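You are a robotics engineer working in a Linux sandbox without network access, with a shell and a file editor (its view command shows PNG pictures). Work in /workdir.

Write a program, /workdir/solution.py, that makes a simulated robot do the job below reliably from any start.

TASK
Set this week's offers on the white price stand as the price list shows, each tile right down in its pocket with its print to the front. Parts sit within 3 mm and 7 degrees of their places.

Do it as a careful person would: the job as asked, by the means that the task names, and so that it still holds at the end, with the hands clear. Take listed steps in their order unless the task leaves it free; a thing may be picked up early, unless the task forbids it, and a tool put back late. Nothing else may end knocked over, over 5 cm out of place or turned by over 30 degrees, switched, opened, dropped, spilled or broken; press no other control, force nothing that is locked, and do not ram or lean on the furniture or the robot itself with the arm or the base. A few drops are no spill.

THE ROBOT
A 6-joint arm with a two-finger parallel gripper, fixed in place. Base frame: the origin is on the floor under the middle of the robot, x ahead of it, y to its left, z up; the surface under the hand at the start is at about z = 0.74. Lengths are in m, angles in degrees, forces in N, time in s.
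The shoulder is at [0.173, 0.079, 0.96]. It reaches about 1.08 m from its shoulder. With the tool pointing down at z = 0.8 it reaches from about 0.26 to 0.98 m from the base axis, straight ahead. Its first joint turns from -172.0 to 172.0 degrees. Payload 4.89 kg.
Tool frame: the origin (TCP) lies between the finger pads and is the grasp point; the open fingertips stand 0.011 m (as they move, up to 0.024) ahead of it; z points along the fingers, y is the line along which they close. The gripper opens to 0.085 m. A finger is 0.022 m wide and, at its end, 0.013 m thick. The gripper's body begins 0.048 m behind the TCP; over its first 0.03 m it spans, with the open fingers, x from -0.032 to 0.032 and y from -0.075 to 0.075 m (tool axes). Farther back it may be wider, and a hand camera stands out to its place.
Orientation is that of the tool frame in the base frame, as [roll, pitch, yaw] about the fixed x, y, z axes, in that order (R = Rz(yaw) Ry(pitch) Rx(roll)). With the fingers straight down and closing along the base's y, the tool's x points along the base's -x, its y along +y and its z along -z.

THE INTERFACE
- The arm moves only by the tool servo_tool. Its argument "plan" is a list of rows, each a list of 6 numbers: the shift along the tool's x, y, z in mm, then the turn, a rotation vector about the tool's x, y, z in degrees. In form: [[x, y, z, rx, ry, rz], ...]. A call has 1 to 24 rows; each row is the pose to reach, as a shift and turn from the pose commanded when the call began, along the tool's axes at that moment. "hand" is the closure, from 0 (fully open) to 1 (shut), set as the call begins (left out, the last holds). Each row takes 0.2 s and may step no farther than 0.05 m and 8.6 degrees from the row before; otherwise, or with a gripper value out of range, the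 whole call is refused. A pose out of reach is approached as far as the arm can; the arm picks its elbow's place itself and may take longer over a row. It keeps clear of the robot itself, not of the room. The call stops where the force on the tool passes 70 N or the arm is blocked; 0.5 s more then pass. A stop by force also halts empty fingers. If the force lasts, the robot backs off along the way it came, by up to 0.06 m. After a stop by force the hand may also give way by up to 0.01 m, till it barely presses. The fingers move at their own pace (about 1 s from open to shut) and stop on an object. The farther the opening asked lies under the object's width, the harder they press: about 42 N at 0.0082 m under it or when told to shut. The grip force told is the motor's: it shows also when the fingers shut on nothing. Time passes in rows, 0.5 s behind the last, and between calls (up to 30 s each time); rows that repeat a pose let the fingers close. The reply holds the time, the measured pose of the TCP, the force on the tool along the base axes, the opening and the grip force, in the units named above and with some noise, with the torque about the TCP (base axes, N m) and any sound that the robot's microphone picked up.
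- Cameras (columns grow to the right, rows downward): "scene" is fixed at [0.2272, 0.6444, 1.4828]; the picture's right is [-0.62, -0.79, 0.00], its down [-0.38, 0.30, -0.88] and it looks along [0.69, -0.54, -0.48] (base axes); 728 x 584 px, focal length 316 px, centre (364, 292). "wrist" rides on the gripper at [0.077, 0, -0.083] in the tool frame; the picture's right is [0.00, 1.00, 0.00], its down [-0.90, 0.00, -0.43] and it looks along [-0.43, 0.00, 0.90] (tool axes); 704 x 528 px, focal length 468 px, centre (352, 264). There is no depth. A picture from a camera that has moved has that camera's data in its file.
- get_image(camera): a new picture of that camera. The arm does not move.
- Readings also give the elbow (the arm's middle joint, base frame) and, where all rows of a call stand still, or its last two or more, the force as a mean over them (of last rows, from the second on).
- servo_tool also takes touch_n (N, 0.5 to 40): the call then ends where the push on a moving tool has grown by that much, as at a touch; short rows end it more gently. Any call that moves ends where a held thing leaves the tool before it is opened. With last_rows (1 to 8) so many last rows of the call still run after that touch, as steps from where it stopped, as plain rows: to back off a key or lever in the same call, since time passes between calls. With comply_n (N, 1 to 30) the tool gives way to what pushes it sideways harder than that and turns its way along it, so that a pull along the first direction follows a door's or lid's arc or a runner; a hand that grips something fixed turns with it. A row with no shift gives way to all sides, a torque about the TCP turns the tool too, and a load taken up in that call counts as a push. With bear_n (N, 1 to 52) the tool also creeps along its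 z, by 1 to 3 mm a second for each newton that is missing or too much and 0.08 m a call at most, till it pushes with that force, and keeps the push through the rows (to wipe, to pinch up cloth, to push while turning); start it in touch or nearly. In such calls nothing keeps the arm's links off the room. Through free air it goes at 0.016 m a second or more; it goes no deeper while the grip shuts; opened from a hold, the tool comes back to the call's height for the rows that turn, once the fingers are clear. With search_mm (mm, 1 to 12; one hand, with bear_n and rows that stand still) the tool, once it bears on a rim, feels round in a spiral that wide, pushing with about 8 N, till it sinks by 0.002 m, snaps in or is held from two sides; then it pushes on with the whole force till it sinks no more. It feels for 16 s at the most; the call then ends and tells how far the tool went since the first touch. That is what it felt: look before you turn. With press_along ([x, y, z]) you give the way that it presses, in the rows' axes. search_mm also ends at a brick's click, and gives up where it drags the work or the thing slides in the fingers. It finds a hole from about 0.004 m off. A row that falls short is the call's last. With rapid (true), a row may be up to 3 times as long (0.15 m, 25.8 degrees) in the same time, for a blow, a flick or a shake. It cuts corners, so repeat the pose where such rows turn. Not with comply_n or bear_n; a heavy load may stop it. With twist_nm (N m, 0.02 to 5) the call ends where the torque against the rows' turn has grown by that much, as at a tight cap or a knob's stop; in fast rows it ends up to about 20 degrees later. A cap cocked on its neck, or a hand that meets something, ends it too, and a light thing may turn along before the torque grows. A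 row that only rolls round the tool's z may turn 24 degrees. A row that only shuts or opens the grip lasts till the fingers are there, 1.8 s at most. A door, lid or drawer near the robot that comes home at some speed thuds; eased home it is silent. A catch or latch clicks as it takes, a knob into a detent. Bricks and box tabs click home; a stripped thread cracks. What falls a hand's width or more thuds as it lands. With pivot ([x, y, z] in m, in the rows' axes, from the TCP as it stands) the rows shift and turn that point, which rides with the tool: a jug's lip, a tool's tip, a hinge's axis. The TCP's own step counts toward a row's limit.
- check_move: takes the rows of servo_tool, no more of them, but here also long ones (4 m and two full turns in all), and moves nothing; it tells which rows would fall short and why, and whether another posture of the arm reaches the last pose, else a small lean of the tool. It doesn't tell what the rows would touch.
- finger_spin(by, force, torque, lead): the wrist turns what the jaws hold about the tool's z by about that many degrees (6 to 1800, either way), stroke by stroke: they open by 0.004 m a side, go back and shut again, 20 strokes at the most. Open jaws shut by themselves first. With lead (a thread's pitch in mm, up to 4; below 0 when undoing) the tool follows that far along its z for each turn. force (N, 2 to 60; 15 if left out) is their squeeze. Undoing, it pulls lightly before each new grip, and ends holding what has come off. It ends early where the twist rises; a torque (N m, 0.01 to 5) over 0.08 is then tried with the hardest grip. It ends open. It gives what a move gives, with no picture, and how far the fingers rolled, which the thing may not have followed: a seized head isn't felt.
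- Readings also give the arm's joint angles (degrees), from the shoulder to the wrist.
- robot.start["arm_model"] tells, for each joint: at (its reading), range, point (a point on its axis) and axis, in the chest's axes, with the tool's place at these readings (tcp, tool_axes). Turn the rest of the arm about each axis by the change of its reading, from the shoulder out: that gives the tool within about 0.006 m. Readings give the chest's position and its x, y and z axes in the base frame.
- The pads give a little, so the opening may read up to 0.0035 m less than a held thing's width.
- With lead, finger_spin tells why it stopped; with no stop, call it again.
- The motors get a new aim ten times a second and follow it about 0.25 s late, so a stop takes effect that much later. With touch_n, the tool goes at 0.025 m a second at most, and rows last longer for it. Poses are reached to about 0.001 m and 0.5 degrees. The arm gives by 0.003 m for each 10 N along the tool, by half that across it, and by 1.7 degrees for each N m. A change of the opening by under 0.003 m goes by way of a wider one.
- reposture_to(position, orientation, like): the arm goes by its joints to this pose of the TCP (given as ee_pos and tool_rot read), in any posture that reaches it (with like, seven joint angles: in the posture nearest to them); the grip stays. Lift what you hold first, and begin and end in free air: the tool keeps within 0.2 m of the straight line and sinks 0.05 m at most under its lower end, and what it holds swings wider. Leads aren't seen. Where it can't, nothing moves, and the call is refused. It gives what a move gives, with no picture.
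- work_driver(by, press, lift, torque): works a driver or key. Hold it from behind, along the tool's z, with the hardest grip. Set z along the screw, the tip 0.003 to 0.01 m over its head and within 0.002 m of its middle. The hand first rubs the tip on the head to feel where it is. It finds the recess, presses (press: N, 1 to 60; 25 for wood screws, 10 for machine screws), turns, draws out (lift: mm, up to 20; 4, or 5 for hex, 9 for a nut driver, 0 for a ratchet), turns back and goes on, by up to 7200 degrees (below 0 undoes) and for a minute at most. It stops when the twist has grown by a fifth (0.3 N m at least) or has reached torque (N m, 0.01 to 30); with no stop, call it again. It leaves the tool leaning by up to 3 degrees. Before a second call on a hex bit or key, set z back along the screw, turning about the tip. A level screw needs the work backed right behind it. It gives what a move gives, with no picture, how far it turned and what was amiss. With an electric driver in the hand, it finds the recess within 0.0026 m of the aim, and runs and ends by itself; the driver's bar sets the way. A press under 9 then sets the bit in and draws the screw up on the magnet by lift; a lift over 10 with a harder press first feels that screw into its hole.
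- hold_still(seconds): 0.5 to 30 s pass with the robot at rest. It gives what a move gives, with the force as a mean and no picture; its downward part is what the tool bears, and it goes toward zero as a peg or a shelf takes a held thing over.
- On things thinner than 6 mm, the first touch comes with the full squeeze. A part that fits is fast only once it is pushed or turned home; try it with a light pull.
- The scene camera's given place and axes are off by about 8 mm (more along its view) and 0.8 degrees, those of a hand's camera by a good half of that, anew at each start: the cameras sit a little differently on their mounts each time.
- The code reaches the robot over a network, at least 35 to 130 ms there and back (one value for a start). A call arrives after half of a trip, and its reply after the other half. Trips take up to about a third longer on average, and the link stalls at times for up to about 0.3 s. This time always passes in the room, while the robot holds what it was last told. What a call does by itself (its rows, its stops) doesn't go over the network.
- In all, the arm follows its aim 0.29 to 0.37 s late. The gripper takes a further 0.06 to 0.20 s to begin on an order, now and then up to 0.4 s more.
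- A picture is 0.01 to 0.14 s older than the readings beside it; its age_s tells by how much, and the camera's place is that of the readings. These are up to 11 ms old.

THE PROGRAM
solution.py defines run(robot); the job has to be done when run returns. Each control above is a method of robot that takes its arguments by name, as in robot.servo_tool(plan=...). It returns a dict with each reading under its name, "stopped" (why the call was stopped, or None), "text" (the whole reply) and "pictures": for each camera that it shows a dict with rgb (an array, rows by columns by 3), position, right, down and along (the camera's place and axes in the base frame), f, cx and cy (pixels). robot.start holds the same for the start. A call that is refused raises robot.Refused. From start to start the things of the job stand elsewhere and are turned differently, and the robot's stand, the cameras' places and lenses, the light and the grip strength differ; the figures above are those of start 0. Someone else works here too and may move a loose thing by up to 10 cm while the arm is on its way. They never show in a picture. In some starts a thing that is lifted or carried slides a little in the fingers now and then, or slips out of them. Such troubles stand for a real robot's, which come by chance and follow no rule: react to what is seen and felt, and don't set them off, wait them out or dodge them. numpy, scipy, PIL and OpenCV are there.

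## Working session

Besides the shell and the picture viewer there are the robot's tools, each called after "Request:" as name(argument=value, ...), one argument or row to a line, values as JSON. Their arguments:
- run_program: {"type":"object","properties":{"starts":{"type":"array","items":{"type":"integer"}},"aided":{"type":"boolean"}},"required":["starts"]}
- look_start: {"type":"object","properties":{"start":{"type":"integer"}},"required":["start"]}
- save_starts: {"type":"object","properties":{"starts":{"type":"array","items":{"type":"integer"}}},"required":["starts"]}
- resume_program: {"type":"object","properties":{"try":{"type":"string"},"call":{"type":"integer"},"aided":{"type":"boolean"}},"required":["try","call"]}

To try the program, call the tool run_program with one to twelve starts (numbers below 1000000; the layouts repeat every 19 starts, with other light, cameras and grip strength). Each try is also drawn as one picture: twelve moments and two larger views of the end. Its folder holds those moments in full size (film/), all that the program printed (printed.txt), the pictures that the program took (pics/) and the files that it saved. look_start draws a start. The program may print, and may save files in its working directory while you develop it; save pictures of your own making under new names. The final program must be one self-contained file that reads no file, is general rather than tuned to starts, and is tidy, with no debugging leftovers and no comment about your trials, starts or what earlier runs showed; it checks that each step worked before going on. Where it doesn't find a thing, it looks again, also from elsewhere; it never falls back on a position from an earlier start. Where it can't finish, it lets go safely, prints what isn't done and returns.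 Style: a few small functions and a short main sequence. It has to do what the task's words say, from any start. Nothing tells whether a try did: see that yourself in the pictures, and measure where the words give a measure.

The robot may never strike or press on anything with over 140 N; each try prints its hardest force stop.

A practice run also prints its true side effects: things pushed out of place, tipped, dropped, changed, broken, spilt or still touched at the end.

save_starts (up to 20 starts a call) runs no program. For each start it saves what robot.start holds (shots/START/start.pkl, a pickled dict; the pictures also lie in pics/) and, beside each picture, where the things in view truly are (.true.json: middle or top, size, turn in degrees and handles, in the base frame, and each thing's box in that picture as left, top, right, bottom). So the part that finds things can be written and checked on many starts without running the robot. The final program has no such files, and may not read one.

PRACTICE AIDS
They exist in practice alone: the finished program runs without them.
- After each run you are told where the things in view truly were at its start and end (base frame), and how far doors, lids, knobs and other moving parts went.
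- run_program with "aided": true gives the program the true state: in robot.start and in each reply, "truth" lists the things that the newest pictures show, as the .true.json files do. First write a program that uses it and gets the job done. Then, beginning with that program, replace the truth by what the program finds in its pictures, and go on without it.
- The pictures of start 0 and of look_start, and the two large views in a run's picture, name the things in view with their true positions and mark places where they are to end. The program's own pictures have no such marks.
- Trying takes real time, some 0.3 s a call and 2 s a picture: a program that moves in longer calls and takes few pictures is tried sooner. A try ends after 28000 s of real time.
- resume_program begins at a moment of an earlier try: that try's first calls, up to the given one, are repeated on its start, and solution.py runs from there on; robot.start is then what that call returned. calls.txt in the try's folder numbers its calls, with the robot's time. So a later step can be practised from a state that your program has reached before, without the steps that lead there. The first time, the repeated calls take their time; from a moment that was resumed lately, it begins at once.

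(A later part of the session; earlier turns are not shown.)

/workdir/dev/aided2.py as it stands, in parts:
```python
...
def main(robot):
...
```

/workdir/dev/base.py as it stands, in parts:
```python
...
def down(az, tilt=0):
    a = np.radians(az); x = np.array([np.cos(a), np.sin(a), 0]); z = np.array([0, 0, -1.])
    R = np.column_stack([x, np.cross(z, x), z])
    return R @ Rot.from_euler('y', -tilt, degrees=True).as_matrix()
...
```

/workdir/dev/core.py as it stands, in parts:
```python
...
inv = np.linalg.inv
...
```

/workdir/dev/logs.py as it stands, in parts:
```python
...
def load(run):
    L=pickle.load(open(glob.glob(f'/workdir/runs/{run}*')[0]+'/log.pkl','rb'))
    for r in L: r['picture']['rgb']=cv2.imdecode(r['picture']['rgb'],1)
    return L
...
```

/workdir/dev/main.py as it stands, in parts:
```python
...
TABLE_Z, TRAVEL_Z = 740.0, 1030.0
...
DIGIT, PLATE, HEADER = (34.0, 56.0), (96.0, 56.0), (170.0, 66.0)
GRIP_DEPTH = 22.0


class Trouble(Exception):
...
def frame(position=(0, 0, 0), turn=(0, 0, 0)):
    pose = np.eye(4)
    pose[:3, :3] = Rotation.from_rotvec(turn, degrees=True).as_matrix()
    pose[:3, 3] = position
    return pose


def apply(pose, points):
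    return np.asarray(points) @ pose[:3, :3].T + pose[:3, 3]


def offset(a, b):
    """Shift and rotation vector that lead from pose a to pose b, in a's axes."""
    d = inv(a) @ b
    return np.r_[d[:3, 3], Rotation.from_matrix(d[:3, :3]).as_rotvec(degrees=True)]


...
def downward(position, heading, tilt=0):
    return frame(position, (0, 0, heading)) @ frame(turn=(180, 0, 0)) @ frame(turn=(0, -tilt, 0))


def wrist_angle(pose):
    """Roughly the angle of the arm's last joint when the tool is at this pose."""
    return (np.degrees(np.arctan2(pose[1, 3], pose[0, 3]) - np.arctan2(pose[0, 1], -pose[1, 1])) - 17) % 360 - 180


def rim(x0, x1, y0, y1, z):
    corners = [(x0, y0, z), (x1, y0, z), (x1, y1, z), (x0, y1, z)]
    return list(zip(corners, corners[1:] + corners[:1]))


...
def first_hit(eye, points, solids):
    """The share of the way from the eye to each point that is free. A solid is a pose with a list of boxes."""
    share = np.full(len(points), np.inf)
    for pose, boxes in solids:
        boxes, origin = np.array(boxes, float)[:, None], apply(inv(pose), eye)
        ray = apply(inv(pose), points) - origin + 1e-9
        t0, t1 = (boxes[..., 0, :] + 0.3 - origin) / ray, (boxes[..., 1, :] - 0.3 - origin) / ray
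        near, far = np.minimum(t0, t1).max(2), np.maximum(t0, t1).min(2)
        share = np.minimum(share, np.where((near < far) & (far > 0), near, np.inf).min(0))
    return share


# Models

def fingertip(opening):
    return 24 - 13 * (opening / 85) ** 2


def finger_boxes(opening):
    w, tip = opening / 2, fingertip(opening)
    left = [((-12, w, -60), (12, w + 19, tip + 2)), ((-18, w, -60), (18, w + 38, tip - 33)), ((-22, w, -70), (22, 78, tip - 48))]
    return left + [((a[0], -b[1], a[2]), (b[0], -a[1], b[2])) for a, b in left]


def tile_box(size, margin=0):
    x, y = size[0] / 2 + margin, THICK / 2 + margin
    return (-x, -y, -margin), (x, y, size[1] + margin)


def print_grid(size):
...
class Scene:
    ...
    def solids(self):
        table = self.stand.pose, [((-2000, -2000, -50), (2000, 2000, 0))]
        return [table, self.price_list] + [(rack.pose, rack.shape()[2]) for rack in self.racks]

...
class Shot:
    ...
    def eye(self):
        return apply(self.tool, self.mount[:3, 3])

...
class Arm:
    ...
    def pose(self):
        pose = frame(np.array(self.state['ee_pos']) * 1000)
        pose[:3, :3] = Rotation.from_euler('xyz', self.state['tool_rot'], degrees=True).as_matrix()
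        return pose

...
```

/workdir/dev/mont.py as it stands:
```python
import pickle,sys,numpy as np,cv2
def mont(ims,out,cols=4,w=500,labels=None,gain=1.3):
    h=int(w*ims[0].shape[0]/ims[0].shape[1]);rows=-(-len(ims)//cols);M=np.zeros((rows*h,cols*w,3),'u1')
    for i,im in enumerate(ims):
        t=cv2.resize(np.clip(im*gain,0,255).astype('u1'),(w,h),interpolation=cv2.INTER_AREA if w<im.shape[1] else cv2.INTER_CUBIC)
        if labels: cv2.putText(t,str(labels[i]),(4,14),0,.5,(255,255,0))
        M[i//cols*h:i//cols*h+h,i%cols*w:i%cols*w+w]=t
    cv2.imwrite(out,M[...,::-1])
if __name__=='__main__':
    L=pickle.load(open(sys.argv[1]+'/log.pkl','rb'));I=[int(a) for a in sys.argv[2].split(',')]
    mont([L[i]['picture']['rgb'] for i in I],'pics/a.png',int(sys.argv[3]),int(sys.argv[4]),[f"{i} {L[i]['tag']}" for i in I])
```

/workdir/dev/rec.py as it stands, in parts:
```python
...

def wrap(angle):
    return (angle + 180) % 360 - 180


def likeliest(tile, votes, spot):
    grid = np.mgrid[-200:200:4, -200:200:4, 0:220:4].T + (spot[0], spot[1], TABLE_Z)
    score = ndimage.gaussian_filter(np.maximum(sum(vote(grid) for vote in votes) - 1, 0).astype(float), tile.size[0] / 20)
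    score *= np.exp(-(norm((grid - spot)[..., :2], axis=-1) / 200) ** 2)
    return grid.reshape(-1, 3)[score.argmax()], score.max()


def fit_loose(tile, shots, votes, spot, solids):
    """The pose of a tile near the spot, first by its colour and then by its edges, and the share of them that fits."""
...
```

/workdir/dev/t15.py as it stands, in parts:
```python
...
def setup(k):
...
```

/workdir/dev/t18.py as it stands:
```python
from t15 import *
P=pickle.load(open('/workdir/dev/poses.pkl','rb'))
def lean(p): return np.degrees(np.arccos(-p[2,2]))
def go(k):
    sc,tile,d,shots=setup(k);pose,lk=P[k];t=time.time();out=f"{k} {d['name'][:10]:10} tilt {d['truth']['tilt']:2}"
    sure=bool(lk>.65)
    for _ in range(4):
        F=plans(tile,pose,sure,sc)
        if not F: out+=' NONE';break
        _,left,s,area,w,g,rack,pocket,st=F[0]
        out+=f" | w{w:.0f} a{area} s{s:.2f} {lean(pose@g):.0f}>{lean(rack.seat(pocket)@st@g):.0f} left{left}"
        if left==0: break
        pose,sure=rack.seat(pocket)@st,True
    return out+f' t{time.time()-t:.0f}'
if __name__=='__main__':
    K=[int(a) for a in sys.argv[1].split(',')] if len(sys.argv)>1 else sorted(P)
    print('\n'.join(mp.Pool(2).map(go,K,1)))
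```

```bash
cd /workdir/dev; cat drops.py logs.py st.py; timeout 550 python3 t18.py 2>&1 | tail -50
```

```text
from logs import *
import os
def all_drops(prefix='020'):
    D=[]
    for d in sorted(glob.glob(f'/workdir/runs/{prefix}*')):
        L=pickle.load(open(d+'/log.pkl','rb'))
        for r in L: r['picture']['rgb']=cv2.imdecode(r['picture']['rgb'],1)
        D+=[(os.path.basename(d),i,L) for i,r in enumerate(L) if 'drop' in r]
    return D
if __name__=='__main__':
    ims=[];lab=[]
    for k,(n,i,L) in enumerate(all_drops()):
        d=L[i]['drop'];t=d['truth']
        print(k,n[4:],d['name'][:12],d['kind'],t and (t['centre'],t['tilt']))
        if t is None or t['centre'][2]<.7: continue
        r=L[d['views'][2]] if 'views' in d else L[i]
        q=shot(r).project(np.array(t['centre'])*1000).astype(int)
        im=np.pad(r['picture']['rgb'],((200,200),(200,200),(0,0)))[q[1]+80:q[1]+320,q[0]+80:q[0]+320]
        ims.append(im);lab.append(f"{k} {d['name'].replace('number ','')[:5]} {d['kind']}")
    mont(ims,'/workdir/pics/a.png',8,240,lab,1.2)
import pickle,glob,sys
sys.path.insert(0,'/workdir/dev')
from main import *
from mont import mont
np.set_printoptions(precision=2,suppress=True,linewidth=180)
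def load(run):
    L=pickle.load(open(glob.glob(f'/workdir/runs/{run}*')[0]+'/log.pkl','rb'))
    for r in L: r['picture']['rgb']=cv2.imdecode(r['picture']['rgb'],1)
    return L
def shot(r): return Shot(r['picture'],r['tool'],r['mount'],[(r['tool'],finger_boxes(r['opening']))])
def racks(r):
    R=make_racks()
    for k,(p,f) in zip(R,r['racks']): k.pose,k.filled=p,f
    return R
if __name__=='__main__':
    L=load(sys.argv[1]);I=[int(a) for a in sys.argv[2].split(',')]
    mont([L[i]['picture']['rgb'] for i in I],'/workdir/pics/a.png',int(sys.argv[3]),int(sys.argv[4]),I,1.15)
import sys,glob,re,numpy as np
for d in sorted(glob.glob(f'/workdir/runs/{sys.argv[1]}*')):
    T=open(d+'/out.txt').read().split('\n')
    P=[l for l in T if 'PUSH' in l or 'LIP' in l]
    def v(l): return [float(x) for x in l.split('[')[1].split(']')[0].split()]
    s=''
    for l in P:
        z=v(l)[2]
        s+= (f' {z-14:+.1f}' if abs(z-14)>1 else ' .') if 'LIP' in l else (f'/{z:.1f}' if z<2 else f'/FAIL{z:.1f}')
    q=[float(l.split()[-1]) for l in T if 'fit_rack' in l and 'stand' in l][8:]
    qh=[float(l.split()[-1]) for l in T if 'fit_rack' in l and 'stand' not in l]
    print(d.split('/')[-1],s,'| q',min(q,default=0),min(qh,default=0), [l for l in T if 'TROUBLE' in l or '  stop' in l])
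0 number one tilt 90 | w34 a36 s0.01 52>38 left1 | w34 a244 s1.00 15>15 left0 t8
1 number nin tilt  0 | w8 a236 s1.00 5>5 left0 t4
2 number eig tilt 12 | w8 a148 s0.53 14>3 left0 t4
3 number fiv tilt  0 | w8 a360 s1.00 1>1 left0 t4
4 six cans n tilt  0 | w8 a448 s1.00 6>6 left0 t2
5 green tea  tilt  0 | w8 a404 s1.00 16>16 left0 t2
6 number one tilt 34 | w34 a188 s0.71 2>32 left0 t5
7 number nin tilt  0 | w8 a220 s1.00 5>5 left0 t4
8 number eig tilt  0 | w8 a220 s1.00 4>4 left0 t4
9 number fiv tilt  0 | w8 a220 s1.00 25>25 left0 t4
10 six cans n tilt 36 NONE t3
11 green tea  tilt  0 | w8 a324 s1.00 17>17 left0 t2
12 number two tilt  0 | w8 a352 s1.00 19>19 left0 t4
13 number thr tilt 38 | w8 a192 s0.86 12>26 left0 t4
14 number fou tilt  0 | w8 a312 s1.00 4>3 left0 t4
15 offer head tilt  0 | w8 a364 s1.00 14>13 left0 t3
16 mint water tilt 60 NONE t3
17 number one tilt 41 | w34 a112 s0.39 14>41 left0 t4
18 number nin tilt 39 | w34 a184 s0.74 4>35 left1 | w8 a256 s1.00 14>14 left0 t8
19 number eig tilt 39 | w34 a184 s0.70 4>35 left1 | w8 a244 s1.00 9>9 left0 t8
20 number fiv tilt 18 NONE t4
21 six cans n tilt  0 | w8 a220 s1.00 16>3 left1 | w8 a484 s1.00 3>3 left0 t4
22 green tea  tilt  0 | w8 a328 s1.00 5>5 left0 t2
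23 number one tilt 90 | w34 a40 s0.01 40>51 left1 | w34 a236 s1.00 9>9 left0 t7
24 number nin tilt  0 | w8 a248 s1.00 10>10 left0 t4
25 number eig tilt  0 | w8 a356 s1.00 13>13 left0 t4
26 number fiv tilt  0 | w8 a372 s1.00 6>6 left0 t3
27 six cans n tilt 90 NONE t2
28 green tea  tilt 90 | w56 a44 s0.05 22>37 left1 | w8 a480 s0.46 45>45 left1 | w8 a256 s1.00 6>6 left0 t8
29 number one tilt 64 | w8 a160 s0.47 26>38 left0 t4
30 number nin tilt 32 | w34 a176 s0.68 0>32 left1 | w8 a264 s1.00 2>2 left0 t9
32 six cans n tilt 39 NONE t2
33 green tea  tilt  0 | w8 a220 s0.80 2>2 left0 t2
34 number one tilt 90 | w56 a36 s0.00 51>41 left1 | w8 a76 s0.07 46>44 left0 t7
35 number nin tilt  0 | w8 a484 s1.00 1>0 left0 t5
36 number eig tilt 29 | w8 a176 s0.56 30>1 left0 t4
37 number fiv tilt 74 | w34 a108 s0.12 43>49 left1 | w8 a220 s0.32 37>53 left2 | w8 a212 s0.41 41>49 left1 | w8 a272 s1.00 16>16 left0 t13
38 six cans n tilt  0 | w8 a220 s1.00 2>1 left0 t2
39 green tea  tilt  0 | w8 a272 s1.00 4>4 left0 t2
40 number one tilt 90 | w56 a28 s0.00 56>34 left2 | w8 a200 s0.40 42>48 left1 | w34 a248 s1.00 12>12 left0 t12
41 number nin tilt 90 NONE t3
42 number eig tilt 39 | w34 a156 s0.41 2>45 left1 | w8 a232 s0.30 37>53 left2 | w8 a196 s0.37 40>50 left1 | w8 a244 s1.00 9>9 left0 t15
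43 number fiv tilt 43 | w34 a44 s0.00 55>61 left1 | w8 a420 s1.00 7>7 left0 t7
44 six cans n tilt  0 | w8 a264 s1.00 2>2 left0 t2
45 green tea  tilt 39 NONE t3
```

```bash
cd /workdir/dev; cat > t19.py <<'EOF'
from t15 import *
P=pickle.load(open('/workdir/dev/poses.pkl','rb'))
ds=[]
for k,(n,i,L) in enumerate(D):
    d=L[i]['drop'];t=d['truth']
    if t: ds.append(norm(np.array(t['centre'][:2])*1000-d['at'][:2]))
print(np.sort(ds).round())
for k in (6,13,17,18,19,30,32,45,42,10,16,27,41,29,2,36):
    sc,tile,d,shots=setup(k);pose,lk=P[k]
    rk=min(sc.racks,key=lambda r:norm(r.pose[:2,3]-pose[:2,3]))
    C=apply(inv(rk.pose)@pose,[(0,-4,0),(0,4,0),(0,-4,56),(0,4,56)])
    print(k,d['name'][:10],rk.name,offset(rk.pose,pose).round(1),C[:,1:].round(1).tolist(),round(lk,2))
EOF
python3 t19.py
```

```text
[   0.    1.    1.    1.    1.    1.    2.    2.    2.    2.    2.    2.    2.    2.    3.    3.    3.    4.    5.    8.    8.    8.    9.    9.   11.   12.   16.   18.   18.
   18.   19.   20.   20.   22.   24.   27.   38.   43.   50.   54.   61.   62.   71.   86.  344. 1477.]
6 number one stand [ -9.  -81.9  28.6 -34.1  -0.1  -0.4] [[-85.2, 30.8], [-78.6, 26.4], [-53.8, 77.2], [-47.2, 72.7]] 0.93
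13 number thr stand [ 21.9 -36.4  63.5   0.1  38.   -0.2] [[-40.4, 63.5], [-32.4, 63.5], [-40.6, 107.6], [-32.6, 107.6]] 0.95
17 number one stand [-22.8 -87.8  27.7 -38.5  13.9   3.7] [[-90.9, 30.1], [-84.6, 25.3], [-56.0, 72.5], [-49.8, 67.6]] 0.9
18 number nin stand [ 89.3 -88.4  23.5 -39.3   0.2  -0. ] [[-91.5, 26.0], [-85.3, 20.9], [-56.1, 69.4], [-49.9, 64.3]] 0.93
19 number eig stand [ 89.3 -38.1  65.5 -39.1  -0.   -0.3] [[-41.2, 68.0], [-35.0, 63.0], [-5.9, 111.5], [0.3, 106.4]] 0.93
30 number nin stand [ 90.6 -79.9  27.7 -31.6   0.2   0.1] [[-83.3, 29.8], [-76.5, 25.6], [-53.9, 77.4], [-47.1, 73.3]] 0.93
32 six cans n stand [-86.9 -88.6  24.  -39.6  -0.2   0.1] [[-91.7, 26.6], [-85.5, 21.5], [-55.9, 69.7], [-49.8, 64.6]] 0.91
45 green tea  stand [-87.1  11.7 107.5 -39.8   0.   -0. ] [[8.6, 110.1], [14.7, 105.0], [44.4, 153.1], [50.6, 148.0]] 0.91
42 number eig stand [ 89.4   3.  107.3   0.8 165.3 -70.8] [[0.2, 110.2], [5.8, 104.4], [-40.3, 71.6], [-34.8, 65.8]] 0.56
10 six cans n name holder [-54.7 -13.3  69.3 -47.2   0.    0.1] [[-16.1, 72.3], [-10.6, 66.4], [25.1, 110.3], [30.5, 104.4]] 0.37
16 mint water name holder [120.   33.7   3.  -47.6  44.4 -75.3] [[33.4, 6.5], [33.9, -0.5], [37.8, 34.6], [38.3, 27.6]] 0.95
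27 six cans n stand [ -74.4 -113.5    4.2   -0.5 -127.1  126.6] [[-113.5, 8.2], [-113.5, 0.2], [-169.5, 8.0], [-169.5, 0.0]] 0.22
41 number nin stand [-161.4   30.4   16.9   65.6   71.4  -65.2] [[30.0, 16.9], [30.8, 16.9], [-25.7, 16.9], [-25.0, 16.9]] 0.59
29 number one stand [-27.3 -86.3  27.    0.7  64.1  -0.5] [[-90.3, 27.0], [-82.3, 27.0], [-91.1, 51.4], [-83.1, 51.5]] 0.86
2 number eig stand [ 88.5 -36.1  61.8  -1.9  11.2  -0.1] [[-40.1, 61.9], [-32.1, 61.6], [-38.3, 116.8], [-30.3, 116.5]] 0.93
36 number eig stand [ 96.5 -36.4  62.1  -0.1 -28.6  -0.2] [[-40.4, 62.1], [-32.4, 62.1], [-40.2, 111.3], [-32.2, 111.2]] 0.95
```

```bash
cd /workdir/dev; cp main.py main_v2.py; python3 - <<'EOF'
s=open('main.py').read()
def rep(a,b,c=1):
    global s
    assert s.count(a)>=1,a
    s=s.replace(a,b,c)

rep("GRIP_DEPTH = 22.0\n","GRIP_DEPTH = 22.0\nWOOD_HUE = 23.0\n")
rep('''def wrist_angle(pose):
    """Roughly the angle of the arm's last joint when the tool is at this pose."""
    return (np.degrees(np.arctan2(pose[1, 3], pose[0, 3]) - np.arctan2(pose[0, 1], -pose[1, 1])) - 17) % 360 - 180
''','''def wrap(angle):
    return (angle + 180) % 360 - 180


def bearing(vector):
    return np.degrees(np.arctan2(vector[1], vector[0]))


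def wrist_angle(pose):
    """Roughly the angle of the arm's last joint when the tool is at this pose."""
    return wrap(bearing(pose[:, 3]) - bearing((pose[0, 0] - pose[1, 1], pose[1, 0] + pose[0, 1])) + 163)
''')
rep('''    return share


# Models
''','''    return share


def clearance(poses, boxes, solids):
    """For each pose, a lower bound of the gap between the boxes that it carries and the solids."""
    gaps = np.full(len(poses), np.inf)
    middle, half = np.mean(boxes, 1).T, np.ptp(boxes, axis=1).T / 2
    for base, others in solids:
        turn, shift = np.split((inv(base) @ poses)[:, :3], [3], 2)
        own = turn.swapaxes(1, 2)
        axes = np.hstack([own, own * 0 + np.eye(3), *(np.cross(axis, own) for axis in np.eye(3))])
        at, radius = axes @ (turn @ middle + shift), abs(axes @ turn) @ half
        for low, high in np.array(others, float)[..., None]:
            apart = abs(at - axes @ (low + high) / 2) - radius - abs(axes) @ (high - low) / 2
            gaps = np.minimum(gaps, apart.max(1).min(1))
    return gaps


# Models
''')
open('main.py','w').write(s)
EOF
python3 - <<'EOF'
import sys; sys.path.insert(0,'/workdir/dev')
import main, main_v2, numpy as np
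for h in (0,45,100,180,250):
    for t in (0,30):
        p=main.downward((500,-200,900),h,t); print(h,t,main.wrist_angle(p).round(1),main_v2.wrist_angle(p).round(1))
EOF
python3 -c "
import pickle
s=pickle.load(open('/workdir/shots/0/start.pkl','rb'));print(s.keys());print(s['arm_model'])" 2>&1 | cut -c1-2000; ls /workdir/shots | head -30
```

```text
0 0 141.2 141.2
0 30 141.2 141.2
45 0 96.2 96.2
45 30 96.2 96.2
100 0 41.2 41.2
100 30 41.2 41.2
180 0 -38.8 -38.8
180 30 -38.8 -38.8
250 0 -108.8 -108.8
250 30 -108.8 -108.8
dict_keys(['stopped', 'text', 'clock', 'ee_pos', 'tool_rot', 'force', 'ft_torque', 'gripper_width', 'grasp_force', 'joint angles', 'elbow', 'chest position', 'chest axes', 'pictures', 'arm_model'])
{'at': [-55.2, 2.78, 0.0, 100.54, 103.33, 90.0, -55.2], 'range': [[-170.0, 170.0], [-95.0, 112.0], [0.0, 0.0], [2.0, 164.0], [-66.0, 273.0], [-170.0, 170.0], [-175.0, 175.0]], 'point': [[0.06, 0.0, 0.0], [0.1733, 0.0788, 0.0], [0.1733, 0.0788, 0.0], [0.0775, -0.0129, 0.4245], [0.2952, -0.3262, 0.3342], [0.3995, -0.2537, 0.3342], [0.4566, -0.3358, 0.2342]], 'axis': [[0.0, 0.0, 1.0], [0.8212, 0.5707, 0.0], [0.0, 0.0, 0.0], [0.8212, 0.5707, 0.0], [-0.8212, -0.5707, 0.0], [-0.5707, 0.8212, -0.0001], [0.0001, 0.0, -1.0]], 'slides': [False, False, False, False, False, False, False], 'tcp': [0.4566, -0.3358, 0.0921], 'tool_axes': [[-1.0, 0.0, -0.0001], [0.0, 1.0, 0.0], [0.0001, 0.0, -1.0]]}
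0
1
10
11
12
13
14
15
16
17
18
2
3
4
5
6
7
8
9
```

```bash
cd /workdir/dev; python3 - <<'EOF'
s=open('main.py').read()
def rep(a,b,c=1):
    global s
    assert s.count(a)>=1,a
    s=s.replace(a,b,c)
def cut(a,b,new=''):
    global s
    i=s.index(a);j=s.index(b,i) if b else len(s)
    s=s[:i]+new+s[j:]

cut('def bearing(','def rim(','''def bearing(vector):
    return np.degrees(np.arctan2(vector[..., 1], vector[..., 0]))


def lean(pose):
    return np.degrees(np.arccos(-pose[..., 2, 2].clip(-1, 1)))


def plumb(pose):
    """The tool's pose at travel height over this one, turned the shortest way to point down."""
    return downward((*pose[:2, 3], TRAVEL_Z), bearing(pose[:2, 0] + (-pose[1, 1], pose[0, 1])))


def wrist_angle(pose):
    """Roughly the angle of the arm's last joint when the tool is at this pose."""
    swing = np.radians(bearing(pose[..., 3] - 142 * pose[..., 2]) - 17)[..., None]
    return 90 - bearing(np.cos(swing) * pose[..., 1, :] - np.sin(swing) * pose[..., 0, :]) % 360


''')
s=s.replace("    return 90 - bearing(np.cos(swing) * pose[..., 1, :] - np.sin(swing) * pose[..., 0, :]) % 360\n","    return wrap(90 - bearing(np.cos(swing) * pose[..., 1, :] - np.sin(swing) * pose[..., 0, :]))\n")
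open('main.py','w').write(s)
EOF
python3 - <<'EOF'
import sys; sys.path.insert(0,'/workdir/dev')
import main, main_v2, numpy as np
for h in (0,45,100,180,250):
    for t in (0,30):
        p=main.downward((500,-200,900),h,t); print(h,t,main.wrist_angle(p).round(1),main_v2.wrist_angle(p).round(1), main.offset(main.plumb(p),p).round(1))
p=main.downward((500,-200,900),70)@main.frame(turn=(30,40,0));print(main.offset(main.plumb(p),p).round(1),main.lean(p))
EOF
sed -n 1,70p main.py
```

```text
0 0 141.2 141.2 [  0.   0. 130.   0.   0.   0.]
0 30 147.5 141.2 [  0.   0. 130.  -0. -30.  -0.]
45 0 96.2 96.2 [ -0.  -0. 130.   0.  -0.   0.]
45 30 104.7 96.2 [ -0.  -0. 130.   0. -30.  -0.]
100 0 41.2 41.2 [  0.   0. 130.  -0.  -0.  -0.]
100 30 44.0 41.2 [  0.   0. 130.   0. -30.  -0.]
180 0 -38.8 -38.8 [  0.   0. 130.   0.  -0.  -0.]
180 30 -37.9 -38.8 [  0.   0. 130.   0. -30.  -0.]
250 0 -108.8 -108.8 [  0.   0. 130.   0.  -0.  -0.]
250 30 -119.7 -108.8 [  0.   0. 130.  -0. -30.  -0.]
[  0.   0. 130.  30.  40.   0.] 50.00000000000001
"""Sets the offers of the price list on the white stand. Lengths are in mm, angles in degrees.

Racks and tiles have frames with x to the right as seen from the front, y to the back and z up.
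"""
import cv2
import numpy as np
from numpy.linalg import inv, norm
from scipy import fft, ndimage
from scipy.optimize import differential_evolution, least_squares, linear_sum_assignment
from scipy.spatial.transform import Rotation

TABLE_Z, TRAVEL_Z = 740.0, 1030.0
TREAD, RISE, FIRST_RISE = 50.0, 42.0, 26.0
POCKET_BACK, POCKET_DEPTH, THICK = 14.0, 14.0, 8.0
DIGIT, PLATE, HEADER = (34.0, 56.0), (96.0, 56.0), (170.0, 66.0)
GRIP_DEPTH = 22.0
WOOD_HUE = 23.0


class Trouble(Exception):
    """A step did not work."""


# Geometry

def frame(position=(0, 0, 0), turn=(0, 0, 0)):
    pose = np.eye(4)
    pose[:3, :3] = Rotation.from_rotvec(turn, degrees=True).as_matrix()
    pose[:3, 3] = position
    return pose


def apply(pose, points):
    return np.asarray(points) @ pose[:3, :3].T + pose[:3, 3]


def offset(a, b):
    """Shift and rotation vector that lead from pose a to pose b, in a's axes."""
    d = inv(a) @ b
    return np.r_[d[:3, 3], Rotation.from_matrix(d[:3, :3]).as_rotvec(degrees=True)]


def raised(pose, by):
    return frame((0, 0, by)) @ pose


def aloft(pose):
    return raised(pose, TRAVEL_Z - pose[2, 3])


def downward(position, heading, tilt=0):
    return frame(position, (0, 0, heading)) @ frame(turn=(180, 0, 0)) @ frame(turn=(0, -tilt, 0))


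def wrap(angle):
    return (angle + 180) % 360 - 180


def bearing(vector):
    return np.degrees(np.arctan2(vector[..., 1], vector[..., 0]))


def lean(pose):
    return np.degrees(np.arccos(-pose[..., 2, 2].clip(-1, 1)))


def plumb(pose):
    """The tool's pose at travel height over this one, turned the shortest way to point down."""
    return downward((*pose[:2, 3], TRAVEL_Z), bearing(pose[:2, 0] + (-pose[1, 1], pose[0, 1])))
```

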